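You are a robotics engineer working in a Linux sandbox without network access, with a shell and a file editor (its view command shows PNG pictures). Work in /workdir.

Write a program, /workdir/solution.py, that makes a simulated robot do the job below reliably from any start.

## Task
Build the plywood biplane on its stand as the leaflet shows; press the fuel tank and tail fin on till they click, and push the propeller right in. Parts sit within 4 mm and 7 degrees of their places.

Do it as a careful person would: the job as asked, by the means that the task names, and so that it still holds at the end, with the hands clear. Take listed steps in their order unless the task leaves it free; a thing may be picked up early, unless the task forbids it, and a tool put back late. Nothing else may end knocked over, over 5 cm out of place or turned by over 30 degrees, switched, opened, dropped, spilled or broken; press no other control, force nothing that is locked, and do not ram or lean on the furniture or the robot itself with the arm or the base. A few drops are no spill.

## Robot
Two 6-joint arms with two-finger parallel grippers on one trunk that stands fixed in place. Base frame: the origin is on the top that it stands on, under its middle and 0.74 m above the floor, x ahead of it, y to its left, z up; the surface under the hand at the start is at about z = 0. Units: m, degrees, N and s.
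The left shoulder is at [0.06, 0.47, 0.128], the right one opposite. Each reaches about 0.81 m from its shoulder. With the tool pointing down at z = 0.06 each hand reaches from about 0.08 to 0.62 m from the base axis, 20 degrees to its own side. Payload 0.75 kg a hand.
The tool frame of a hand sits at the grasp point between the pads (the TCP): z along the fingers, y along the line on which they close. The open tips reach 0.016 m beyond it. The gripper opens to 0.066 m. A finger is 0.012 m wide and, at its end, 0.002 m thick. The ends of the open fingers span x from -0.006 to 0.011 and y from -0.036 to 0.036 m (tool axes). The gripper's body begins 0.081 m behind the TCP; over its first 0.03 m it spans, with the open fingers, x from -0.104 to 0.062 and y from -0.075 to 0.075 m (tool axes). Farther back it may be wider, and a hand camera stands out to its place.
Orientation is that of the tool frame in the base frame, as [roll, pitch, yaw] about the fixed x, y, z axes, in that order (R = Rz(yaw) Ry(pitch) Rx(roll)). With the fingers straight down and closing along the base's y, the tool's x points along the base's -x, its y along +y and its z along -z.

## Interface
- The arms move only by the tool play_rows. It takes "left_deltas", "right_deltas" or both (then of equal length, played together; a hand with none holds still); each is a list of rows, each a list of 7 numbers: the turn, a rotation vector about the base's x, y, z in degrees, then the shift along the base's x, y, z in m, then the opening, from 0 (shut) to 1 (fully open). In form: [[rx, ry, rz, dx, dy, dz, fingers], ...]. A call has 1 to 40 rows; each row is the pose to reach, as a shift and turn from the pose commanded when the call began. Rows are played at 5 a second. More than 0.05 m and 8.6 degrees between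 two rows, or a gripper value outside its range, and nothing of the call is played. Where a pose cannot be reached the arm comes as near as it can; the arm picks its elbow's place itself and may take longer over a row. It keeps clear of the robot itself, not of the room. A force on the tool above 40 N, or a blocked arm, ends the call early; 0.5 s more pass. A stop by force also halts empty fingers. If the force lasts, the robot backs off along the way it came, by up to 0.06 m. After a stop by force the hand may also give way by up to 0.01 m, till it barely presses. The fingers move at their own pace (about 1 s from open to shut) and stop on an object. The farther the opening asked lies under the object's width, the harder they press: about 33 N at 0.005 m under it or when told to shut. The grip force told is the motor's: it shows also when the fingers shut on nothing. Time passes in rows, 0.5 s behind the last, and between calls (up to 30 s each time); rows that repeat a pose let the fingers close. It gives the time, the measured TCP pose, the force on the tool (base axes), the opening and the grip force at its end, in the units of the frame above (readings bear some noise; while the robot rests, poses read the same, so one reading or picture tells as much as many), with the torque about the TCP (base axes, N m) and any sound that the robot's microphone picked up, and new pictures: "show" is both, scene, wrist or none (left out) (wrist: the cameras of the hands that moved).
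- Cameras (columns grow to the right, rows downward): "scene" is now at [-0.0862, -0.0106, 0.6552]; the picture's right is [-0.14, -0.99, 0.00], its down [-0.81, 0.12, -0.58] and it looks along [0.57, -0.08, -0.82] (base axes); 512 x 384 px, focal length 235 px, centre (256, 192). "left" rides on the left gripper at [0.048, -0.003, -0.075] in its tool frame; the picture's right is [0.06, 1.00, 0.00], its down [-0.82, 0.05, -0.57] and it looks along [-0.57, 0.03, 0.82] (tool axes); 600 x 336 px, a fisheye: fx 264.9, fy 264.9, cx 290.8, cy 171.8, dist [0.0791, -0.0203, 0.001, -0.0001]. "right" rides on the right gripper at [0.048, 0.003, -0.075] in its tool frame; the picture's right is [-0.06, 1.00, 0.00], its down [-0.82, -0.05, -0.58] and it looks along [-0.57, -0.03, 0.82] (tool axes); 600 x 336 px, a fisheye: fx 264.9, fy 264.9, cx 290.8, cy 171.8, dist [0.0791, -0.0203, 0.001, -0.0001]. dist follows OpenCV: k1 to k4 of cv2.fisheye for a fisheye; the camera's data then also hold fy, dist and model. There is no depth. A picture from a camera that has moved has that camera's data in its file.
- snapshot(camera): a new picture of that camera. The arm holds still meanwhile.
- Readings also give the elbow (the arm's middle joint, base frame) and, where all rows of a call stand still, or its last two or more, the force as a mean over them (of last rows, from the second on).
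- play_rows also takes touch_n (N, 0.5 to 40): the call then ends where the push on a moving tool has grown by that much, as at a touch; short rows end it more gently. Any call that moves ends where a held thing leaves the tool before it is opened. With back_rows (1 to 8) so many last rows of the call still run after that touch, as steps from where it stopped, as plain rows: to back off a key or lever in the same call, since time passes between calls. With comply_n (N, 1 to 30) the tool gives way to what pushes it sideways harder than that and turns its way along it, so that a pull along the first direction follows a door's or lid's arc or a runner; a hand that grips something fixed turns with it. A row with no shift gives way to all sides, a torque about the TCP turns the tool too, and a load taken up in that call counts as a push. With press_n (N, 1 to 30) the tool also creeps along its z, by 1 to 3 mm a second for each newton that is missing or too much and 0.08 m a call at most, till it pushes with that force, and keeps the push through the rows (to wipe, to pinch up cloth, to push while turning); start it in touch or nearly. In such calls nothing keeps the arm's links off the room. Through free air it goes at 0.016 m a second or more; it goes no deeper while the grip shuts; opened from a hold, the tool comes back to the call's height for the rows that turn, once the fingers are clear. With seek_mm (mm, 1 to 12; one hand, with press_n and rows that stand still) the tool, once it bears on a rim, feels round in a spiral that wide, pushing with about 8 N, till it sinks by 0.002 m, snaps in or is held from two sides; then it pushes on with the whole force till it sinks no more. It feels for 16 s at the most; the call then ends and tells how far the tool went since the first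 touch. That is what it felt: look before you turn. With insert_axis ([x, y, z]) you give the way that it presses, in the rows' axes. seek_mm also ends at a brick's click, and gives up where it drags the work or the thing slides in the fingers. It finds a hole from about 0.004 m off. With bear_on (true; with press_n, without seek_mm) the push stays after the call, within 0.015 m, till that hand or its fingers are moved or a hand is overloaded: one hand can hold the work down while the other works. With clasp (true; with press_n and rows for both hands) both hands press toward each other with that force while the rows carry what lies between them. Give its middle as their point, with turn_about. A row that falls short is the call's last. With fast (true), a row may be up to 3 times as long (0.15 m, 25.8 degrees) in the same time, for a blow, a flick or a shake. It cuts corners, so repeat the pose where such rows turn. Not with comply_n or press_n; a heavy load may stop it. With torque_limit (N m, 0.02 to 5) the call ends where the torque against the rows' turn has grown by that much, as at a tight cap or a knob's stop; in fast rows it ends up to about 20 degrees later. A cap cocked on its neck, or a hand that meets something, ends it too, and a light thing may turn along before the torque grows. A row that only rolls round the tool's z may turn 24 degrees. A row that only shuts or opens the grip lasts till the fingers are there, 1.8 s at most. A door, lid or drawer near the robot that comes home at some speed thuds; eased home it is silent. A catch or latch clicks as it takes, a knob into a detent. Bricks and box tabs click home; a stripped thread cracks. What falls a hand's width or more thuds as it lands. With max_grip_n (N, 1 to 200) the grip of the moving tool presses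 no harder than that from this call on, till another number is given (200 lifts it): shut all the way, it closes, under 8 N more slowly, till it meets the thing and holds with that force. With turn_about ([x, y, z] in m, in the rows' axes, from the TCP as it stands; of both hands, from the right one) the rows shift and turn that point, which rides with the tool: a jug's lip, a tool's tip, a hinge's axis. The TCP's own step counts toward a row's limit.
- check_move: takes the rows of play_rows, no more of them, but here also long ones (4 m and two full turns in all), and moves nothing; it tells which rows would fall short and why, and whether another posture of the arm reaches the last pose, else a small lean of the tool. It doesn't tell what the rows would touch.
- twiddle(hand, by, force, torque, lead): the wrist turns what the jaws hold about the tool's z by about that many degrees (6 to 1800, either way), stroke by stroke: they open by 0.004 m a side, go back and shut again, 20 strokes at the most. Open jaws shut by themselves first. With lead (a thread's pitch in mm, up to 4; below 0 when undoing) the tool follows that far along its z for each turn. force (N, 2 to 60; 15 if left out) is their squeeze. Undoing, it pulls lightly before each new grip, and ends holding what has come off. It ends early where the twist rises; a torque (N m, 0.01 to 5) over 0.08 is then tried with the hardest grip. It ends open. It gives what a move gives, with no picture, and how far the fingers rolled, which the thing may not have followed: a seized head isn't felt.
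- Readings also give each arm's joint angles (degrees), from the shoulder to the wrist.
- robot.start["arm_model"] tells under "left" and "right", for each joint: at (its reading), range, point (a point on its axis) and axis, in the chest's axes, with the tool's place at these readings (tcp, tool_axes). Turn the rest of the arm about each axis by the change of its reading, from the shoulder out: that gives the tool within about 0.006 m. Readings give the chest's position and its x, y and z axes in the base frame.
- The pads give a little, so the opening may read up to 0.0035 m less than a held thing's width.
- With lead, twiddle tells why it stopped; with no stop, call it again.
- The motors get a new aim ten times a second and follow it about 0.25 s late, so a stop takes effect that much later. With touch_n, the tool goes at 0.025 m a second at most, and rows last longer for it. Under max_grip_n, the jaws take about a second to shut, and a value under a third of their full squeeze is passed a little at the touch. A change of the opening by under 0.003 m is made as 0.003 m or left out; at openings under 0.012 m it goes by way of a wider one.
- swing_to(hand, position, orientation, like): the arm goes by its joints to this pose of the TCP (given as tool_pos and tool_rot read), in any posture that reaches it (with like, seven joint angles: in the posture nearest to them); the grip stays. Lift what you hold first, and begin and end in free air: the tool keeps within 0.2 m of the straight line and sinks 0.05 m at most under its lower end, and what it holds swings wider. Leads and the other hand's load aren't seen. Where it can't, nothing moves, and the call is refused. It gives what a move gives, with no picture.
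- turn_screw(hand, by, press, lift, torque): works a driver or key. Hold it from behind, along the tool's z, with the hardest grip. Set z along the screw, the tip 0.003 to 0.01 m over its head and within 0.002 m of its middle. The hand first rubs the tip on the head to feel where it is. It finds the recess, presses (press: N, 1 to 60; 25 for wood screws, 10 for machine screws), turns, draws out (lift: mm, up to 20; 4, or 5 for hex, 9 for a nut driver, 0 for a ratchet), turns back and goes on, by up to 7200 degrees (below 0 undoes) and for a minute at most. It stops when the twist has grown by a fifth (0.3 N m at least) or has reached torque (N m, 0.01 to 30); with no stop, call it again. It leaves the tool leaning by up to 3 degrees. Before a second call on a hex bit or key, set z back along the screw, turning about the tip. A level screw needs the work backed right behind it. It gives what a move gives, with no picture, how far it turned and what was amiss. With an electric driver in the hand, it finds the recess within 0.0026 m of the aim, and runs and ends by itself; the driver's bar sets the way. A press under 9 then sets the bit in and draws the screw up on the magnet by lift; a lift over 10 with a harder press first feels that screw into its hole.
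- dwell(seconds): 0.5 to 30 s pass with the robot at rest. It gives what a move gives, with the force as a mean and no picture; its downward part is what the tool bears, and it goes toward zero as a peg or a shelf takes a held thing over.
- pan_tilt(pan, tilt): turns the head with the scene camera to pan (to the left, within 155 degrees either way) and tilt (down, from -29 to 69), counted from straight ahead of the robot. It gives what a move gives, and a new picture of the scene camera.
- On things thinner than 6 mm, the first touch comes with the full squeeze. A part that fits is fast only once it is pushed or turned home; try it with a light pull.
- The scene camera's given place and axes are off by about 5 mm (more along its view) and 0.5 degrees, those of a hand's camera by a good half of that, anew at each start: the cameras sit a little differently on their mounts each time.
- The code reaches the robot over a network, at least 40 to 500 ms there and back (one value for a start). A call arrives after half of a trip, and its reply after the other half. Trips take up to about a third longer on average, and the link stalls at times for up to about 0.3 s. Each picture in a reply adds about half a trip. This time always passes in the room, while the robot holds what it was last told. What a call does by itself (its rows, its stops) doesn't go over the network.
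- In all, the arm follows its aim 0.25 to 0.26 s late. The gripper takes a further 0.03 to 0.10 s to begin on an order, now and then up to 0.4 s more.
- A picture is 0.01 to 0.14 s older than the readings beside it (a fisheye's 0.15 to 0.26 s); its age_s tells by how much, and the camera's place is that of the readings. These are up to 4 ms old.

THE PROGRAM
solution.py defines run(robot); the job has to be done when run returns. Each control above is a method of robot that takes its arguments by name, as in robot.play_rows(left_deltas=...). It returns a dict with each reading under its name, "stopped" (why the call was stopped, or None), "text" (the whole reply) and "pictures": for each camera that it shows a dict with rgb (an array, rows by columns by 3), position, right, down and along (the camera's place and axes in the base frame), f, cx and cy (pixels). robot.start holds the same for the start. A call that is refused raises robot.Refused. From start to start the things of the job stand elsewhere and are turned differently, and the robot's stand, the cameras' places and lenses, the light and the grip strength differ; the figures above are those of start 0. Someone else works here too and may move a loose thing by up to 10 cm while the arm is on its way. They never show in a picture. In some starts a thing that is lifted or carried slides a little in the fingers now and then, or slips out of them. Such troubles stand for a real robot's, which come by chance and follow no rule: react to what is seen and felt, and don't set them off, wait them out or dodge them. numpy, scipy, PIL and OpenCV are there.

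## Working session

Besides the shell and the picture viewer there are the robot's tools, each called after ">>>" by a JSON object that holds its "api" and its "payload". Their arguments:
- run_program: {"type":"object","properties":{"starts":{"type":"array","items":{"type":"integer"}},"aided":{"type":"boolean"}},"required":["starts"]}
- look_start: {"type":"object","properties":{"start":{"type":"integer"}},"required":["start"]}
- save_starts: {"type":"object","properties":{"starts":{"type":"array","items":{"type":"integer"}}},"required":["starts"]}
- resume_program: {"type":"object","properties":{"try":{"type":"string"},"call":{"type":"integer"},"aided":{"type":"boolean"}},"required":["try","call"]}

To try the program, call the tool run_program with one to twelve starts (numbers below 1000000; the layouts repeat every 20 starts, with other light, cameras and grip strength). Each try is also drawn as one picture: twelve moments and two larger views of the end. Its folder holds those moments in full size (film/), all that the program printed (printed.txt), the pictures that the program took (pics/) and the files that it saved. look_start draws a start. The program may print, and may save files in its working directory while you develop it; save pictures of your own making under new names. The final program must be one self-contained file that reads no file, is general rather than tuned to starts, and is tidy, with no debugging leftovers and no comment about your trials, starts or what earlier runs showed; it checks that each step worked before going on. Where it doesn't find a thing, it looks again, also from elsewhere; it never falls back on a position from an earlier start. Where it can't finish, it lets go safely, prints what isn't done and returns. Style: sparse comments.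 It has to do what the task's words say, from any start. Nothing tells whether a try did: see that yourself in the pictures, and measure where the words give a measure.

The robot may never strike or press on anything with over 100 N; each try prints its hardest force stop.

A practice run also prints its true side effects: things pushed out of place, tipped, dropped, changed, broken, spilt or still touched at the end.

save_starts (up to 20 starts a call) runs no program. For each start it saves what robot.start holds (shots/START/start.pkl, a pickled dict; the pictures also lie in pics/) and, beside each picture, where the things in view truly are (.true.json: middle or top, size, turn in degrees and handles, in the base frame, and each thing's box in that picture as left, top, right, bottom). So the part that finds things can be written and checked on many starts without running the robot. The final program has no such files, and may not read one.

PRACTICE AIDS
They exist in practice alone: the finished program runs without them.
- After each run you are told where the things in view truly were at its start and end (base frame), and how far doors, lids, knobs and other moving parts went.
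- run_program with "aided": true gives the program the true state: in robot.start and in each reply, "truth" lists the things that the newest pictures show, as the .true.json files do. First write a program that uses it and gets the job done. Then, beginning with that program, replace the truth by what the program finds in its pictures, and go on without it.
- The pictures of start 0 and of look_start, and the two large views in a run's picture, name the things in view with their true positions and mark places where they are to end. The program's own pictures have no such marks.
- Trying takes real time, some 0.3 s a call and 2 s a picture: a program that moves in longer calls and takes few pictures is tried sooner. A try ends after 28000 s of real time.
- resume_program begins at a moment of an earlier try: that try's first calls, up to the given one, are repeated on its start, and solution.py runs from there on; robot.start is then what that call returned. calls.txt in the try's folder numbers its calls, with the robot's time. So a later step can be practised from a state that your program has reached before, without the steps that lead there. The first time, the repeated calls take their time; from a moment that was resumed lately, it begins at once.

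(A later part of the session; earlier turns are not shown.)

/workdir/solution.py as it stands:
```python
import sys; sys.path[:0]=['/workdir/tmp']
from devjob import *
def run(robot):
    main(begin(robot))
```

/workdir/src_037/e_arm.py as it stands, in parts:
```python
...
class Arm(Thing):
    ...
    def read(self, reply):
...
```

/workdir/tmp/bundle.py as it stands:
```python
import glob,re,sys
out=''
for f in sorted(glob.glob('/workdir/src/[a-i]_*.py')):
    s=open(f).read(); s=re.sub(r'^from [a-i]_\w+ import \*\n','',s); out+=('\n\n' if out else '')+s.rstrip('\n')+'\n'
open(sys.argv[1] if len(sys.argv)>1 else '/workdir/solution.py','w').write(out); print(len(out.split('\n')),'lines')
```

```bash
cd /workdir; cat src/h_find.py
```

```text
from g_plan import *
# ---------------------------------------------------------------- finding things

STEPS = ['undercarriage', 'lower wing', 'fuselage', 'strut', 'strut', 'upper wing', 'tank', 'tailplane', 'fin', 'propeller']
HEAD_POSES = [(0, 55), (12, 62), (-25, 50), (25, 50)]
SIGHT = unit(np.array([-.36, 0, .93]))
ANY_WAY = [unit(np.array(v, float)) for v in itertools.product((-1, 0, 1), repeat=3) if any(v)]


def holder(name, x, y, z, yaw=0):
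    return name, pose(rz(yaw * DEG), np.array([x, y, z]) * MM)


HOLDERS = {'wing board': [holder('upper wing', 0, 68, 25), holder('lower wing', 0, -5, 25), holder('tailplane', -72, -76, 25)],
           'fuselage board': [holder('strut', 16.5, -46, 4), holder('strut', 54.5, -46, 4), holder('propeller', 90.5, -30, 33, 90),
                              holder('fuselage', -15.4, 52, 16, -90), holder('undercarriage', -66, -48, 4)]}


def upright(up):
    return rx(np.pi) if up @ Z < -.99 else turn(unit(np.cross(up, Z)) * np.arccos(min(up @ Z, 1)))


@functools.cache
def rests(name):
    """The ways up, in its own axes, in which a part can lie on a level top."""
    shape = SHAPES[name]
    points = np.random.default_rng(0).uniform(shape.lo, shape.hi, (4000, 3))
    middle = points[np.min([piece.distance(points) for piece in shape.pieces], 0) < 0].mean(0)
    hull, found = ConvexHull(shape.corners), []
    normals, heights = hull.equations[:, :3], -hull.equations @ np.r_[middle, 1]
    for k in np.argsort(heights):
        rise = heights - heights[k] * (normals @ normals[k])
        if rise.min() > -1e-5 and (rise > .012 * MM)[normals @ normals[k] < .9999].all() and all(-normals[k] @ up < .9 for up in found):
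            found.append(-normals[k])
    return found


class Search:
    """Where a picture differs from what is known, and how a missing thing would explain that."""

    def __init__(self, picture, world):
        self.picture, self.world, self.cargo = picture, world, []
        self.cost = np.minimum(picture.table[Picture.index(picture.image)], 7).astype(np.float32)
        self.update()

    def laden(self, name, T):
        return [(SHAPES[name], T)] + [(shape, T @ B) for shape, B in self.cargo]

    def update(self):
        self.view, self.known = self.picture.camera.pose(), self.world.bodies() + FEET
        (w, h), eye = self.picture.size, self.view[:3, 3]
        uv = np.stack(np.meshgrid(np.arange(1., w + 1, 3), np.arange(1., h + 1, 3)), -1)
        rays = self.picture.rays(uv).reshape(-1, 3) @ self.view[:3, :3].T
        far, body, _, material, _ = cast(self.known, eye, rays)
        self.ground = (eye + rays * far[:, None]).reshape(*uv.shape[:2], 3)
        valid = ((self.ground[..., :2] > self.world.mat[0]) & (self.ground[..., :2] < self.world.mat[1])).all(-1) & self.picture.within(uv, 0)
        low = np.array([s.hi[2] < .1 and s not in (*FINGERS, PALM) for s, _ in self.known] + [True])[body]
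        valid &= (norm(self.ground, axis=-1) > .06) & (low & (far < (1.2 if self.picture.lens is None else .42))).reshape(valid.shape)

        def full(mask):
            return np.kron(mask.reshape(valid.shape).astype(np.uint8), np.ones((3, 3), np.uint8))[:h, :w]

        usual = np.full((h, w), 7, np.float32)
        for m in np.unique(material):
            usual = np.where(cv2.dilate(full(material == m), np.ones((5, 5))), np.minimum(usual, self.cost[..., m]), usual)
        self.evidence = usual[..., None] - self.cost - .7
        # On a grey board a white thing shows by its edges alone.
        light, size = np.log(self.picture.image.mean(2) + 8), 5 if self.picture.lens is None else 15
        board = cv2.erode(full(material == GREY), np.ones((5 + size // 3,) * 2))
        busy = (abs(cv2.GaussianBlur(light, (0, 0), .8) - cv2.GaussianBlur(light, (0, 0), 1.8)) > .014) * board
        busy = cv2.morphologyEx(busy, cv2.MORPH_CLOSE, cv2.getStructuringElement(cv2.MORPH_ELLIPSE, (size, size)))
        bright = light > cv2.GaussianBlur(light * board, (0, 0), 3 * size) / (cv2.GaussianBlur(board * 1., (0, 0), 3 * size) + 1e-6) + .13
        self.evidence[..., WHITE] = np.where(board, cv2.erode(busy, np.ones((2, 2))) * (2.7 + 3 * bright) - 1, self.evidence[..., WHITE])
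        self.evidence *= full(valid)[..., None]

    def blobs(self, shape):
        main = [m for m in shape.materials if MATERIALS[m] not in ('dark', 'edge')]
        worth = (self.evidence[..., shape.materials].max(-1) > 1.5).astype(np.uint8)
        count, labels, boxes, middles = cv2.connectedComponentsWithStats(cv2.morphologyEx(worth, cv2.MORPH_CLOSE, np.ones((3, 3))))
        strength = np.maximum(self.evidence[..., main].max(-1).ravel() - 1.5, 0)
        total, mass = np.bincount(labels.ravel(), strength > 0, count), np.bincount(labels.ravel(), strength, count)
        found = []
        for k in np.argsort(-mass[1:])[:12] + 1:
            u, v = middles[k].astype(int) // 3
            point = self.ground[v, u]
            share = total[k] * (norm(point - self.view[:3, 3]) / self.picture.f) ** 2 / shape.area
            if share > .03 and point[0] < .55 and point[2] < .15:
                found.append((abs(np.log(share / .5)) - np.log(mass[k] / total[k]), point, boxes[k, :4]))
        return [f[1:] for f in sorted(found, key=lambda f: f[0])[:4]]

    def guesses(self, name, point, box, ups):
        """Slides the thing's silhouettes over one blob."""
        shape, eye, half = SHAPES[name], self.view[:3, 3], 14 if name in PARTS else 22
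        ahead = unit(point - eye)
        right = unit(np.cross(ahead, self.view[:3, 1]))
        axes = np.array([right, np.cross(ahead, right), ahead])
        pitch = shape.radius / half / (norm(point - eye) - .02)
        reach = half + int(min(max(box[2:]) / 2 / self.picture.f / pitch, 50)) + 3

        def fan(n):
            d = np.stack([*np.meshgrid(*[np.arange(-n, n + 1) * pitch] * 2), np.ones((2 * n + 1,) * 2)], -1) @ axes
            return d / norm(d, axis=-1, keepdims=True)

        wide, narrow = fan(reach), fan(half).reshape(-1, 3)
        uv = self.picture.project(wide @ self.view[:3, :3]).astype(np.float32)
        blur = max(pitch * self.picture.f * .4, .3)
        maps = {m: cv2.remap(cv2.GaussianBlur(self.evidence[..., m], (0, 0), blur), uv[..., 0], uv[..., 1], cv2.INTER_LINEAR)
                for s, _ in self.laden(name, pose()) for m in s.materials}
        found = []
        for up in ups:
            for yaw in np.arange(0, 360, 20 if shape.radius < .04 else 10):
                R = rz(yaw * DEG) @ upright(up)
                height = shape.mid @ R[2] + (point[2] - (shape.corners @ R[2]).min() if name in PARTS else 0)

                def placed(d):
                    return pose(R, eye + d * (height - eye[2]) / min(d[2], -.05) - R @ shape.mid)

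                _, body, _, material, _ = cast(self.laden(name, placed(ahead)), eye, narrow, floor=False)
                material = np.where(body >= 0, material, -1).reshape(2 * half + 1, -1)
                score = sum(cv2.matchTemplate(maps[m], (material == m).astype(np.float32), cv2.TM_CCORR) for m in maps)
                v, u = np.unravel_index(score.argmax(), score.shape)
                found.append((score[v, u] * (pitch * self.picture.f) ** 2, placed(wide[v + half, u + half])))
        return found

    def agreement(self, name, T, rays=3000):
        """The evidence under the thing's silhouette, in all and on average, and how much of it is in view."""
        own = self.laden(name, T)
        uv = self.picture.project(apply(inv(self.view) @ T, SHAPES[name].skin))
        lo, hi = np.maximum(uv.min(0), 0), np.minimum(uv.max(0), self.picture.size - 1)
        step = max(1, np.sqrt(np.prod(np.maximum(hi - lo, 0)) / rays))
        grid = np.stack(np.meshgrid(np.arange(lo[0], hi[0], step), np.arange(lo[1], hi[1], step)), -1).reshape(-1, 2).round()
        _, body, _, material, _ = cast(own + self.known, self.view[:3, 3], self.picture.rays(grid) @ self.view[:3, :3].T)
        mine = (body >= 0) & (body < len(own))
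        u, v = grid[mine].astype(int).T
        evidence = self.evidence[v, u, material[mine]].sum()
        return evidence * step ** 2, evidence / max(len(u), 1), self.picture.within(uv, 0).mean()

    def candidates(self, name, ups, hunches=()):
        shape, tried, results = SHAPES[name], [], []
        guesses = [g for point, box in self.blobs(shape) for g in self.guesses(name, point, box, ups)]
        guesses = sorted(guesses + [(self.agreement(name, T, 500)[0] * 1.3, T) for T in hunches], key=lambda g: -g[0])
        for score, T in guesses[:150]:
            corners = np.vstack([apply(B, s.corners) for s, B in self.laden(name, T)])
            if score <= max(.4 * guesses[0][0], 0) or len(tried) >= (10 if max([0] + [r[0] for r in results]) > .8 else 30):
                break
            if any(norm(corners[::2, None] - other, axis=2).min(1).max() < min(.3 * shape.radius, .025) for other in tried):
                continue
            tried.append(corners)
            free = np.array([1, 1, 1] if name in PARTS else [.02, .02, 1])
            for k in (1, .4):
                centre = apply(T, shape.mid)
                cov = spread(free[::-1].clip(None, 1)[[0, 0, 2]] * shape.radius * 70 * k, free * min(.3 / shape.radius + 2, 13) * k)
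                ray = unit(centre - self.view[:3, 3])
                cov[:3, :3] += np.outer(ray, ray) * (.012 * k * free[0]) ** 2
                fit = Fit(self.picture, self.laden(name, T), self.known, centre, cov)
                T = nudged(pose(p=centre), fit.motion) @ pose(p=-centre) @ T
                if fit.support < .25:
                    break
            results.append((fit.support, *self.agreement(name, T), T, fit))
        return results


class Finder:
    """Keeps track of the things of the job."""

    def __init__(self, rig):
        self.rig, self.world = rig, rig.world
        self.furniture = {name: self.missing(name) for name in ('stand', 'wing board', 'fuselage board', 'leaflet')}
        self.parts = [self.missing(name) for name in STEPS]
        self.find_furniture(Picture(rig.robot.start['pictures']['scene'], rig.head))

    def missing(self, name):
        thing = Thing(self.world, name, pose(), spread(1, 1))
        thing.found = False
        return thing

    def identify(self, thing, search, ups, hunches=(), least=.55):
        """Takes the best fitting of the search's candidates for the thing, if one is good enough."""
        search.cargo = [(p.shape, inv(thing.pose()) @ p.pose()) for p in self.parts if p.found and p.on(thing)]
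        if not thing.T[:3, 3].any():
            search.cargo = [(SHAPES[name], T) for name, T in HOLDERS.get(thing.name, [])[:3]]
        found = [c for c in search.candidates(thing.name, ups, hunches)
                 if c[0] > least and c[2] > .3 and c[3] > .6 and -.015 < apply(c[4], thing.shape.corners)[:, 2].min() < .15]
        if not found:
            return False
        *_, T, fit = max(found, key=lambda c: c[0] ** 2 * c[1])
        thing.reset(T, spread(30, 20) if thing in self.parts else spread(np.array([30, 30, .1]), np.array([.1, .1, 10])))
        thing.found = thing.seen = True
        G = self.world.relation(thing, search.picture.camera, thing.centre())
        self.world.constrain(G, np.zeros(6), np.linalg.inv(fit.information / 4 + np.linalg.inv(spread(15, 10))))
        search.update()
        return True

    def fill(self, board):
        """Supposes that the parts which are still missing are in the board's holders."""
        supposed = []
        for name, T in HOLDERS.get(board.name, []):
            thing = next((p for p in self.parts if p.name == name and not p.found), None)
            if thing and gap([(thing.shape, board.pose() @ T)], [b for p in self.parts for b in p.bodies()], MM) >= MM:
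                thing.reset(T, spread(np.array([1, 1, .4]), np.array([.5, .5, .8])), board)
                thing.found = True
                supposed.append(thing)
        return supposed

    def find_furniture(self, picture):
        lost = [t for t in self.furniture.values() if not t.seen and (t.name != 'leaflet' or not t.found)]
        before = [(t.found, t.T) for t in lost]
        for thing in lost:
            thing.found = False
        search = Search(picture, self.world) if lost else None
        for thing, (found, T) in zip(lost, before):
            if thing.name == 'leaflet':
                self.identify(thing, search, [], [pose(rz(a * DEG), (x, y, 0)) for x in np.arange(.47, .67, .03)
                                                  for y in np.arange(-.24, .25, .04) for a in (-105, -90, -75)])
            elif self.identify(thing, search, [Z], [T] * found):
                if not found and self.fill(thing):
                    search.update()
            else:
                thing.found = found

    def survey(self):
        rig = self.rig
        for arm in rig.arms:
            if not arm.looks:
                rig.calibrate(arm)
        for pan, tilt in HEAD_POSES:
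            self.clear_view()
            self.find_furniture(rig.look_round(pan, tilt))
            if all(t.found for t in self.furniture.values()):
                break
        # The wall on the left leaves a margin beside the boards.
        rig.wall = max([rig.wall] + [apply(T, s.corners)[:, 1].max() + .13 for name in HOLDERS for s, T in self.furniture[name].bodies()])
        self.world.mat[:, 1] = rig.wall - 1.2, rig.wall - .02
        for name in ('fuselage board', 'wing board', 'stand'):
            board = self.furniture[name]
            if not board.found:
                raise Trouble('the %s is not to be seen' % name)
            held = [p for p in self.parts if p.parent is board]
            self.inspect(board, *held, distance=.25)
            if not board.seen:
                self.look_over()
                self.inspect(board, *held, distance=.25)
            for part in held:
                part.found = part.seen
        for part in self.parts:
            if not part.found:
                self.search(part)

    def clear_view(self):
        for arm in self.rig.arms:
            self.rig.park(arm)

    def viewpoint(self, points, distance, arms, visited, thing, side):
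        """An arm, and a pose from which its camera has a good view of the points."""
        rig, options, centre = self.rig, [], points.mean(0)
        for arm in arms:
            eye = arm.camera.T[:3, 3]
            for yaw, lean in itertools.product(range(0, 360, 15), (0, 15, 30, 45)):
                R = rz(yaw * DEG) @ DOWN @ ry(-lean * DEG)
                T = pose(R, centre - R @ (eye + SIGHT * distance))
                cost = strain(arm, [T]) * .7 + abs(lean - 15) / 40 + norm(ik(arm.side, T) - arm.q) * .3 + 4 * (R @ SIGHT) @ side
                options.append((cost + sum(3 * np.exp(-(norm(apply(T, eye) - v) / distance * 1.5) ** 2) for v in visited), arm, T))
        best, others = (np.inf, None, None), self.world.bodies(thing, *rig.arms)
        for cost, arm, T in sorted(options, key=lambda o: o[0]):
            if cost >= best[0]:
                break
            eye = apply(T, arm.camera.T[:3, 3])
            far = norm(points - eye, axis=1)
            cost += 4 * (cast(others, eye, (points - eye) / far[:, None])[0] < far - 3 * MM).mean()
            if cost < best[0] and rig.room(arm, ik(arm.side, T), others + (thing.bodies() if thing else []), .021, WIDEST) > .02:
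                best = cost, arm, T
        if best[1] is None and distance > .26:
            raise Trouble('no place to look from')
        return best[1:] if best[1] else self.viewpoint(points, distance + .04, arms, visited, thing, side)

    def go_and_see(self, points, distance, visited, thing=None, side=0 * Z):
        rig = self.rig
        arm, T = self.viewpoint(points, distance, [a for a in rig.arms if not a.held], visited, thing, side)
        rig.park(rig.other(arm))
        rig.travel(arm, T)
        rig.fingers(arm, WIDEST)
        visited.append(arm.camera.pose()[:3, 3])
        return arm

    def inspect(self, thing, *others, distance=.17, visited=None, side=0 * Z):
        """Looks closely at a thing where it is thought to be, if possible from the given side."""
        arm = self.go_and_see(apply(thing.pose(), thing.shape.skin[::5]), distance, [] if visited is None else visited, thing, side)
        return self.rig.look(arm, thing, *others)

    def rest(self, thing):
        """A loose part touches what is under it."""
        points = apply(thing.pose(), thing.shape.corners)
        under = [b for t in self.furniture.values() for b in t.bodies()]
        height = np.min([points[:, 2]] + [s.pieces[0].distance(apply(inv(T), points)) for s, T in under], 0)
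        if abs(height.min()) < 8 * MM:
            G = about(-points[height.argmin()])[2:3] @ thing.jacobian()
            self.world.constrain(G, -height.min(keepdims=True), np.eye(1) * (.7 * MM) ** 2)
            up = max((thing.pose()[:3, :3] @ up for up in rests(thing.name)), key=lambda up: up[2])
            if up[2] > np.cos(10 * DEG) and gap(thing.bodies(), self.world.bodies(thing), 3 * MM) > 2 * MM:
                self.world.constrain(thing.jacobian()[3:5], np.cross(up, Z)[:2], np.eye(2) * (.7 * DEG) ** 2)

    def recognise(self, thing, picture, visited):
        """Searches a close picture for a part, and confirms it from another side."""
        search = Search(picture, self.world)
        if not (self.identify(thing, search, rests(thing.name), least=.7) or self.identify(thing, search, ANY_WAY, least=.5)):
            return False
        self.rest(thing)
        for _ in range(3):
            picture = self.inspect(thing, distance=.11 + thing.shape.radius, visited=visited)
            if thing.seen and thing.fit.support > .65:
                self.rest(thing)
                return True
            thing.found = False
            if not self.identify(thing, Search(picture, self.world), rests(thing.name) + ANY_WAY, [thing.pose()], .5):
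                break
        thing.found = False
        return False

    def look_over(self):
        self.clear_view()
        for pan, tilt in HEAD_POSES:
            self.find_furniture(self.rig.look_round(pan, tilt))
            if all(t.seen for t in self.furniture.values() if t.name != 'leaflet'):
                break

    def locate(self, thing):
        """Looks for a part where it was, then there again if what it lay on has been moved, then all over."""
        for _ in range(thing.found * (1 + (thing.parent is not None))):
            self.inspect(thing)
            if thing.seen:
                return
            if thing.parent is not None:
                self.look_over()
        self.search(thing)

    def search(self, thing):
        """Finds a part: where the head sees something of its colour, or else by going over the table."""
        last, visited = thing.centre() if thing.T[:3, 3].any() else self.furniture['wing board'].centre(), []
        thing.found = False
        for pan, tilt in HEAD_POSES[:2]:
            self.clear_view()
            picture = self.rig.look_round(pan, tilt)
            self.find_furniture(picture)
            for point, _ in Search(picture, self.world).blobs(thing.shape)[:3]:
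                if self.search_at(thing, point, visited):
                    return
        for point in sorted(np.array(list(itertools.product((.12, .27, .42), np.arange(-.52, .5, .165), [0]))), key=lambda p: norm(p - last)):
            if self.search_at(thing, point, visited):
                return
        raise Trouble('the %s is not to be found' % thing.name)

    def search_at(self, thing, point, visited):
        try:
            arm = self.go_and_see(np.array([point + .01 * Z]), .21, visited)
            return self.recognise(thing, self.rig.look(arm), visited)
        except Trouble:
            thing.found = False
            return False
```

```bash
cd /workdir; cat src/a_kin.py src/b_geo.py src/c_parts.py
```

```text
"""Builds the plywood biplane on its stand.

The edges of known shapes are fitted to the pictures; one filter holds the poses of all things and the
errors of the arms. Grips, hand-overs and paths are planned on that model.
"""
import contextlib
import functools
import itertools

import cv2
import numpy as np
from scipy.spatial import ConvexHull
from scipy.spatial.transform import Rotation

MM, DEG = 1e-3, np.pi / 180
X, Y, Z = np.eye(3)
norm = np.linalg.norm


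class Trouble(Exception):
    pass


# ---------------------------------------------------------------- poses and arm kinematics

def rx(a):
    c, s = np.cos(a), np.sin(a)
    return np.array([[1, 0, 0], [0, c, -s], [0, s, c]])


def ry(a):
    c, s = np.cos(a), np.sin(a)
    return np.array([[c, 0, s], [0, 1, 0], [-s, 0, c]])


def rz(a):
    c, s = np.cos(a), np.sin(a)
    return np.array([[c, -s, 0], [s, c, 0], [0, 0, 1]])


def turn(w):
    return Rotation.from_rotvec(w).as_matrix()


def rotvec(R):
    return Rotation.from_matrix(R).as_rotvec()


def skew(v):
    return np.array([[0, -v[2], v[1]], [v[2], 0, -v[0]], [-v[1], v[0], 0]])


def unit(v):
    return v / (norm(v) + 1e-12)


def pose(R=None, p=(0, 0, 0)):
    T = np.eye(4)
    T[:3, 3] = p
    if R is not None:
        T[:3, :3] = R
    return T


def inv(T):
    return pose(T[:3, :3].T, -T[:3, 3] @ T[:3, :3])


def apply(T, p):
    return p @ T[:3, :3].T + T[:3, 3]


def shifted(T, d):
    return pose(T[:3, :3], T[:3, 3] + d)


def nudged(T, x):
    return pose(turn(x[3:]) @ T[:3, :3], T[:3, 3] + x[:3])


def between(A, B):
    """The shift and turn that lead from A to B."""
    return np.r_[B[:3, 3] - A[:3, 3], rotvec(B[:3, :3] @ A[:3, :3].T)]


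def about(p):
    """Takes a small shift and turn about p to the same motion about the origin."""
    A = np.eye(6)
    A[:3, 3:] = skew(p)
    return A


def spread(shift, angle):
    """A covariance from standard deviations in mm and degrees."""
    return np.diag(np.r_[np.ones(3) * shift * MM, np.ones(3) * angle * DEG] ** 2)


SHOULDER = {'left': np.array([.06, .47, .128]), 'right': np.array([.06, -.47, .128])}
UPPER_ARM, FOREARM, WRIST_TO_TCP = np.array([.05955, 0, .3]), .3, .1998
LOWEST, HIGHEST = np.array([-130, -75, 21, -165, 10, -165]) * DEG, np.array([130, 66, 160, 165, 120, 165]) * DEG
DOWN = np.diag([-1., 1, -1])


def chain(side, q):
    """The tool's pose, and a point on each joint's axis with its direction."""
    s = SHOULDER[side]
    R0 = rz(q[0])
    elbow = s + R0 @ ry(q[1]) @ UPPER_ARM
    R2 = R0 @ ry(q[1] + q[2])
    wrist = elbow + R2[:, 2] * FOREARM
    R4 = R2 @ rz(q[3]) @ ry(q[4])
    T = pose(R4 @ rz(q[5]), wrist + R4[:, 2] * WRIST_TO_TCP)
    return T, np.array([s, s, elbow, wrist, wrist, wrist]), np.array([Z, R0[:, 1], R0[:, 1], R2[:, 2], R4[:, 1], R4[:, 2]])


def fk(side, q):
    return chain(side, q)[0]


def ik(side, T):
    """Joint angles for a pose; beyond its reach the arm is stretched."""
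    d = T[:3, 3] - T[:3, 2] * WRIST_TO_TCP - SHOULDER[side]
    upper, offset = norm(UPPER_ARM), np.arctan2(UPPER_ARM[0], UPPER_ARM[2])
    bend = np.arccos(min(max((d @ d - upper ** 2 - FOREARM ** 2) / (2 * upper * FOREARM), -1), 1))
    q0 = np.arctan2(d[1], d[0])
    q1 = np.arctan2(np.hypot(d[0], d[1]), d[2]) - np.arctan2(FOREARM * np.sin(bend), upper + FOREARM * np.cos(bend)) - offset
    M = (rz(q0) @ ry(q1 + bend + offset)).T @ T[:3, :3]
    return np.array([q0, q1, bend + offset, np.arctan2(M[1, 2], M[0, 2]),
                     np.arctan2(np.hypot(M[0, 2], M[1, 2]), M[2, 2]), np.arctan2(M[2, 1], -M[2, 0])])


def gravity_torques(side, q):
    T, points, axes = chain(side, q)
    masses = [(1, .9, points[1] * .25 + points[2] * .75), (2, .7, points[2] * .4 + points[3] * .6),
              (5, .8, points[3] + T[:3, 2] * .09 - T[:3, 0] * .01)]
    return sum((np.cross(c - points, -9.81 * m * Z) * axes).sum(1) * (np.arange(6) <= j) for j, m, c in masses)
from a_kin import *
# ---------------------------------------------------------------- shapes

# name: colour when lit from above beside the mat's, and the range of its shades
COLOURS = {'mat': ((109, 135, 112), .45, 1.35), 'edge': ((128, 86, 56), .3, 1.6), 'ply': ((208, 182, 138), .33, 1.5),
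           'grey': ((165, 157, 150), .5, 1.45), 'green': ((112, 175, 104), .35, 1.4), 'yellow': ((212, 159, 48), .55, 1.5),
           'red': ((159, 53, 42), .4, 1.5), 'white': ((232, 224, 212), .42, 1.5), 'blue': ((74, 118, 172), .25, 1.5),
           'dark': ((66, 61, 58), .15, 1.6), 'brass': ((150, 112, 45), .3, 1.8)}
MATERIALS = list(COLOURS)
MAT, DARK, GREY, WHITE = map(MATERIALS.index, ('mat', 'dark', 'grey', 'white'))


class Prism:
    """An outline with holes (in mm), drawn out along an axis. Quiet ones only hide and block."""

    def __init__(self, axis, lo, hi, rings, cap, side='edge', quiet=False):
        self.order = {'x': [1, 2, 0], 'y': [0, 2, 1], 'z': [0, 1, 2]}[axis]
        self.back, self.quiet, self.rings = np.argsort(self.order), quiet, []
        for k, ring in enumerate(rings):
            p = np.array(ring, float) * MM
            area = np.sum(p[:, 0] * np.roll(p[:, 1], -1) - p[:, 1] * np.roll(p[:, 0], -1))
            self.rings.append(p if (area > 0) == (k == 0) else p[::-1])
        self.a = np.vstack(self.rings)
        self.e = np.vstack([np.roll(p, -1, 0) - p for p in self.rings])
        self.n = np.c_[self.e[:, ::-1] * [1, -1] / norm(self.e, axis=1)[:, None], np.zeros(len(self.e))]
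        self.span = np.array([[*self.a.min(0), lo * MM], [*self.a.max(0), hi * MM]])
        self.box = self.span[:, self.back]
        self.normals = np.vstack([self.n, -Z, Z])[:, self.back]
        self.materials = np.array([MATERIALS.index(m) for m in [side] * len(self.n) + [cap] * 2])

    def inside(self, p):
        y = p[:, 1:2] - self.a[:, 1]
        crossed = (y >= 0) != (y >= self.e[:, 1])
        return (crossed & (p[:, :1] < self.a[:, 0] + y * self.e[:, 0] / (self.e[:, 1] + 1e-15))).sum(1) % 2 == 1

    def hit(self, o, d):
        """Distance and face for rays from o along d."""
        o, d = o[self.order], d[:, self.order] + 1e-12
        near, far = np.sort((self.span[:, 2:] - o[2]) / d[:, 2], axis=0)
        w = self.a - o[:2]
        facing = d[:, :1] * self.e[:, 1] - d[:, 1:2] * self.e[:, 0] + 1e-18
        t = (w[:, 0] * self.e[:, 1] - w[:, 1] * self.e[:, 0]) / facing
        u = (w[:, 0] * d[:, 1:2] - w[:, 1] * d[:, :1]) / facing
        t[(facing > 0) | (u < 0) | (u > 1) | (t < np.maximum(near, 0)[:, None]) | (t > far[:, None])] = np.inf
        cap = (near > 0) & self.inside(o[:2] + d[:, :2] * near[:, None])
        return np.where(cap, near, t.min(1)), np.where(cap, len(self.n) + (d[:, 2] < 0), t.argmin(1))

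    def distance(self, p):
        p = p[:, self.order]
        w = p[:, None, :2] - self.a
        u = np.clip((w * self.e).sum(2) / (self.e ** 2).sum(1), 0, 1)
        flat = np.sqrt(((w - u[..., None] * self.e) ** 2).sum(2).min(1)) * np.where(self.inside(p), -1, 1)
        along = np.maximum(self.span[0, 2] - p[:, 2], p[:, 2] - self.span[1, 2])
        return np.hypot(np.maximum(flat, 0), np.maximum(along, 0)) + np.minimum(np.maximum(flat, along), 0)

    def edges(self):
        """Rows of start, end and the normals of the two faces that meet there."""
        rows, k, (lo, hi) = [], 0, self.span[:, 2]
        for ring in self.rings:
            n = self.n[k:k + len(ring)]
            k += len(ring)
            for i, (p, q) in enumerate(zip(ring, np.roll(ring, -1, 0))):
                rows += [[[*p, lo], [*q, lo], n[i], -Z], [[*p, hi], [*q, hi], n[i], Z], [[*p, lo], [*p, hi], n[i], n[i - 1]]]
        return np.array(rows)[:, :, self.back]


class Hull:
    """The convex body round some points (in mm)."""

    def __init__(self, points, material, quiet=True):
        self.hull, self.quiet = ConvexHull(np.array(points, float) * MM), quiet
        planes = np.unique(self.hull.equations.round(7), axis=0)
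        self.normals, self.offsets = planes[:, :3], planes[:, 3]
        self.materials = np.full(len(planes), MATERIALS.index(material))
        self.box = np.array([self.hull.min_bound, self.hull.max_bound])

    def hit(self, o, d):
        facing = d @ self.normals.T + 1e-15
        t = -(self.normals @ o + self.offsets) / facing
        enter, leave = np.where(facing < 0, t, -np.inf), np.where(facing > 0, t, np.inf).min(1)
        near = enter.max(1)
        return np.where((near > 0) & (near < leave), near, np.inf), enter.argmax(1)

    def distance(self, p):
        return (p @ self.normals.T + self.offsets).max(1)

    def edges(self):
        h, n = self.hull, self.hull.equations[:, :3]
        return np.array([[*h.points[np.delete(h.simplices[i], k)], n[i], n[j]]
                         for i, row in enumerate(h.neighbors) for k, j in enumerate(row) if i < j and n[i] @ n[j] < .9999])


def along_edges(lines, step):
    length = norm(lines[:, 1] - lines[:, 0], axis=1)
    count = np.maximum(np.round(length / step), 1).astype(int)
    which = np.repeat(np.arange(len(count)), count)
    u = np.concatenate([(np.arange(c) + .5) / c for c in count])[:, None]
    return which, lines[which, 0] * (1 - u) + lines[which, 1] * u, (length / count)[which]


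class Shape:
    def __init__(self, *pieces, step=4 * MM):
        self.pieces = pieces
        self.boxes = np.array([p.box for p in pieces])
        self.lo, self.hi = self.boxes[:, 0].min(0), self.boxes[:, 1].max(0)
        self.mid, self.radius = (self.lo + self.hi) / 2, norm(self.hi - self.lo) / 2
        self.materials, self.area = np.unique(np.concatenate([p.materials for p in pieces])), np.prod(np.sort(self.hi - self.lo)[1:])
        lines = np.vstack([p.edges() for p in pieces])
        self.corners = np.unique(lines[:, :2].reshape(-1, 3), axis=0)
        self.skin = np.vstack([self.corners, along_edges(lines[norm(lines[:, 1] - lines[:, 0], axis=1) > step * 1.2], step)[1]])
        shown = np.concatenate([np.full(len(p.edges()), not p.quiet) for p in pieces])
        self.lines = lines[shown] if shown.any() else lines[:1]
        self.line, self.p, self.gap = along_edges(self.lines, 1.2 * MM)
        a, b, self.n1, self.n2 = self.lines[self.line].transpose(1, 0, 2)
        self.t = (b - a) / norm(b - a, axis=1)[:, None]
        self.crease = (self.n1 * self.n2).sum(1) < .75

    def nearest(self, p, limit):
        """The least distance of the points, if it is under the limit."""
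        p = p[((p > self.lo - limit) & (p < self.hi + limit)).all(1)]
        for piece in self.pieces if len(p) else ():
            near = p[((p > piece.box[0] - max(limit, 0)) & (p < piece.box[1] + max(limit, 0))).all(1)]
            if len(near):
                limit = min(limit, piece.distance(near).min())
        return limit


def gap(first, second, limit):
    """The least distance between two lists of (shape, pose), if it is under the limit."""
    for a, A in first:
        centre = apply(A, a.mid)
        for b, B in second:
            local = (centre - B[:3, 3]) @ B[:3, :3]
            if norm(np.maximum(np.maximum(b.lo - local, local - b.hi), 0)) < a.radius + limit:
                M = inv(B) @ A
                limit = a.nearest(apply(inv(M), b.skin), b.nearest(apply(M, a.skin), limit))
    return limit


def cast(bodies, o, d, floor=True):
    """First hits of rays on (shape, pose) pairs or the table: distance, body, face, material, normal."""
    t = np.where((d[:, 2] < -1e-3) & floor, -o[2] / np.minimum(d[:, 2], -1e-3), 9.)
    body, face, material = np.full(len(d), -1), np.zeros(len(d), int), np.full(len(d), MAT)
    normal = np.tile(Z, (len(d), 1))
    for i, (shape, T) in enumerate(bodies):
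        c = apply(T, shape.mid) - o
        some = np.flatnonzero(c @ c - np.maximum(d @ c, 0) ** 2 < shape.radius ** 2)
        if not len(some):
            continue
        start, way = (o - T[:3, 3]) @ T[:3, :3], d[some] @ T[:3, :3]
        over = np.ascontiguousarray(1 / (way.T + 1e-12))
        for j, piece in enumerate(shape.pieces):
            t0, t1 = (piece.box - start)[..., None] * over
            k = np.flatnonzero(np.maximum(np.minimum(t0, t1).max(0), 0) < np.minimum(np.maximum(t0, t1).min(0), t[some]) + 1e-9)
            if len(k):
                far, f = piece.hit(start, way[k])
                first = far < t[some[k]]
                k, f = some[k[first]], f[first]
                t[k], body[k], face[k] = far[first], i, (i + 1) * 10000 + j * 100 + f
                material[k], normal[k] = piece.materials[f], piece.normals[f] @ T[:3, :3].T
    return t, body, face, material, normal
from b_geo import *
# ---------------------------------------------------------------- the kit (mm; x along the span, y to the tail, z up)

def rect(w, h, x=0, y=0):
    return [(x - w / 2, y - h / 2), (x + w / 2, y - h / 2), (x + w / 2, y + h / 2), (x - w / 2, y + h / 2)]


def rounded(w, h, r, y=0, steps=3):
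    return [(sx * (w / 2 - r) + r * np.cos(a), y + sy * (h / 2 - r) + r * np.sin(a))
            for k, (sx, sy) in enumerate([(1, 1), (-1, 1), (-1, -1), (1, -1)]) for a in (k + np.arange(steps + 1) / steps) * np.pi / 2]


def disc(r, steps, y):
    return [(r * np.cos(a), y + r * np.sin(a)) for a in np.arange(steps) * 2 * np.pi / steps]


def mirrored(half):
    return half + [(-x, y) for x, y in half[::-1] if x]


def tab(a, b, top):
    return [(a, top - 1.25), (a + 1.25, top), (b - 1.25, top), (b, top - 1.25)]


def block(x, y, z, material='dark'):
    return Hull([(a, b, c) for a in x for b in y for c in z], material)


def wing(span, chord, corner, colour):
    slots = [rect(SLOT, 20), rect(SLOT, 26, 78), rect(SLOT, 26, -78)]
    return Shape(Prism('z', 0, 6, [rounded(span, chord, corner), *slots], colour))


def finger(sign):
    blade = [(x, sign * y, z) for x, y, z in [(-.9, 0, 16), (8.9, 0, 16), (8.9, 2, 16), (-.9, 2, 16),
                                              (-19.6, 5.2, -37), (20.8, 5.2, -37), (20.8, 20.4, -37), (-19.6, 20.4, -37)]]
    knuckle = [(x, sign * y, z) for x, z in [(-19, -37), (22, -37), (29, -43), (30, -52), (25, -60), (22, -82), (-22, -82), (-26, -58)] for y in (5.5, 24)]
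    shape = Shape(Hull(blade, 'dark', quiet=False), Hull(knuckle, 'dark'))
    shape.crease[:] = False
    return shape


SLOT = 6.3
BLADE = [(0, 0), (5, 1.35), (8.3, 4), (22, 2), (38, 5), (42, 10), (38, 15), (22, 18), (8.3, 16), (5, 18.65), (0, 20)]
SHAPES = {
    'stand': Shape(Prism('z', 1.8, 20, [rounded(124, 184, 14), rect(24.2, SLOT, 0, -26)], 'green'),
                   Prism('x', -6, 6, [[(60, 20), (82, 20), (77, 82), (65, 82)]], 'green')),
    'wing board': Shape(Prism('z', 0, 16, [rounded(260, 200, 6)], 'grey')),
    'fuselage board': Shape(Prism('z', 0, 16, [rounded(250, 190, 6), rect(24, 6, -66, -48), rect(6, 26, 16.5, -46), rect(6, 26, 54.5, -46)], 'grey'),
                            Prism('x', 76, 90, [[(-40, 16), (-20, 16), (-20, 50), (-26, 50), (-26, 40), (-34, 40), (-34, 50), (-40, 50)]], 'ply', quiet=True),
                            block((93, 105), (-36, -24), (16, 33), 'ply'), block((-54, -34), (49, 55), (16, 29), 'ply'),
                            block((45, 61), (44, 60), (16, 33), 'ply')),
    'leaflet': Shape(Prism('x', -210, 210, [[(-96, 0), (96, 0), (70, 265), (60, 265)]], 'white', 'white'), step=15 * MM),
    'undercarriage': Shape(
        Prism('y', -3, 3, [mirrored([(12, 0), (12, 12), (17, 12), (17, 23), (38, 23), (38, 33), (13.4, 46)]), [(-15.4, 31), (15.4, 31), (0, 40.3)]], 'ply'),
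        Prism('z', 46, 52, [rounded(30, 36, 3.2, steps=2)], 'ply'),
        Prism('x', -3, 3, [[(-10, 52), *tab(-10, 10, 71), (10, 52)]], 'ply'),
        *[Prism('x', x, x + 6, [disc(15, 20, 28)], 'dark', 'dark') for x in (38, -44)],
        *[Prism('x', x, x + 2, [disc(5, 8, 28)], 'red', quiet=True) for x in (44, -46)]),
    'lower wing': wing(204, 42, 17, 'yellow'),
    'upper wing': wing(240, 48, 20.5, 'red'),
    'fuselage': Shape(
        Prism('x', -9.25, 9.25, [[(-83.5, 28.7), (-72.8, 34.7), (-2.9, 34.7), (1.1, 25.7), (17.1, 25.7), (21.1, 32.7), (49.2, 25.7), (83.2, 25.7),
                                  (83.2, 16), (58, 16), (1.5, 0), (-61.5, 0), (-74.8, 2), (-83.5, 9.8)]], 'red'),
        Prism('x', -3, 3, [[(-50.5, 34.7), (-45, 51.9), (-38.9, 51.9), *tab(-38.9, -18.9, 70), (-18.9, 51.9), (-12.8, 51.9), (-7.2, 34.7)]], 'ply'),
        Prism('x', -3, 3, [[(60.1, 25.7), *tab(60.1, 76.1, 43.7), (76.1, 25.7)]], 'ply')),
    'strut': Shape(Prism('x', -3, 3, [mirrored([(11.8, 0), (13, 1.2), (13, 6), (18, 6), (18, 16.5), (6, 32), (18, 47.5), (18, 58), (13, 58), (13, 62.8), (11.8, 64)]),
                                      [(-10, 51.8), (10, 51.8), (0, 37)], [(-10, 12.2), (10, 12.2), (0, 27)]], 'ply')),
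    'tailplane': Shape(Prism('z', 0, 6, [mirrored([(9.2, -17), (40, -1), (44, 7), (40, 17)]), rect(SLOT, 16)], 'yellow')),
    'tank': Shape(Prism('z', 0, 12.8, [rounded(20, 36, 6.5), rect(SLOT, 20)], 'blue', 'blue')),
    'fin': Shape(Prism('z', 0, 12.9, [rounded(16, 28, 3, -1.2, 2), rect(SLOT, 16, 0, -1.2)], 'white', 'white'),
                 Prism('x', -3, 3, [[(-13.9, 12.9), (1.9, 41), (10.9, 42.8), (15.8, 35.8), (12.7, 12.9)]], 'white', 'white')),
    'propeller': Shape(Prism('y', -11.5, -5.5, [mirrored(BLADE)], 'edge'), Prism('y', -5.5, 17, [disc(2.8, 12, 10)], 'brass', 'brass'),
                       Hull([(x, y, z) for r, y in ((8, -11.5), (7, -14), (3, -17.5)) for x, z in disc(r, 10, 10)], 'red')),
}
FINGERS, PAD = (finger(1), finger(-1)), np.array([4, 0, 12]) * MM
PALM = Shape(block((-26, 26), (-76, 76), (-112, -81)), block((-30, 30), (-30, 30), (-200, -112)),
             block((-105, -26), (-26, 26), (-135, -72)), block((26, 63), (-14, 14), (-95, -76)), step=8 * MM)
```

```bash
cd /workdir; export OMP_NUM_THREADS=1; python3 tmp/bundle.py; cp solution.py tmp/bundle_037.py; python3 -m pyflakes solution.py 2>&1 | head; grep -n '#' solution.py | grep -v -- '-----' ; grep -n 'print(\|open(\|pickle\|truth\|import ' solution.py; awk '{ if (length($0)>150) n++ } END {print n " lines >150"}' solution.py; python3 - <<'E'
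import ast,re,collections
s=open('/workdir/solution.py').read(); t=ast.parse(s)
names=collections.Counter(re.findall(r'[A-Za-z_]\w*',s))
for n in ast.walk(t):
    if isinstance(n,(ast.FunctionDef,ast.ClassDef)) and names[n.name]<2: print('unused def',n.name)
    if isinstance(n,ast.Name) and isinstance(n.ctx,ast.Store) and names[n.id]<2: print('unused name',n.id)
    if isinstance(n,ast.Attribute) and isinstance(n.ctx,ast.Store) and names[n.attr]<2: print('unused attr',n.attr)
for f in ast.walk(t):
    if isinstance(f,ast.FunctionDef):
        loads={n.id for n in ast.walk(f) if isinstance(n,ast.Name) and isinstance(n.ctx,ast.Load)}
        for n in ast.walk(f):
            if isinstance(n,ast.Name) and isinstance(n.ctx,ast.Store) and n.id not in loads and n.id!='_': print('unused local',f.name,n.id)
        for a in f.args.args:
            if a.arg not in loads and a.arg!='self': print('unused arg',f.name,a.arg)
E
```

```text
2278 lines
python3.13: No module named pyflakes
141:# name: colour when lit from above beside the mat's, and the range of its shades
423:        # A small patch of mat may lie in shadow, and says little about the light.
799:# The robot refuses to take a hand into this zone round either foot.
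1157:            # A loose part that seems sunk into what it lies on is taken to lie on top.
1206:            # Feeling upward for the hole in the nose would lift the model out of its joints.
1368:        # On a grey board a white thing shows by its edges alone.
1532:        # The wall on the left leaves a margin beside the boards.
1678:        # The stand slides under a firm push from the front, and the lower wing dips under a strut.
1750:            # Lifted clear, the struts stand upright again.
6:import contextlib
7:import functools
8:import itertools
10:import cv2
11:import numpy as np
12:from scipy.spatial import ConvexHull
13:from scipy.spatial.transform import Rotation
2213:                print(trouble)
2274:        print(trouble)
2277:    print('Not done: ' + ', '.join(missing) if missing else 'The biplane is built.')
7 lines >150
unused local __init__ face
unused arg marks camera
```

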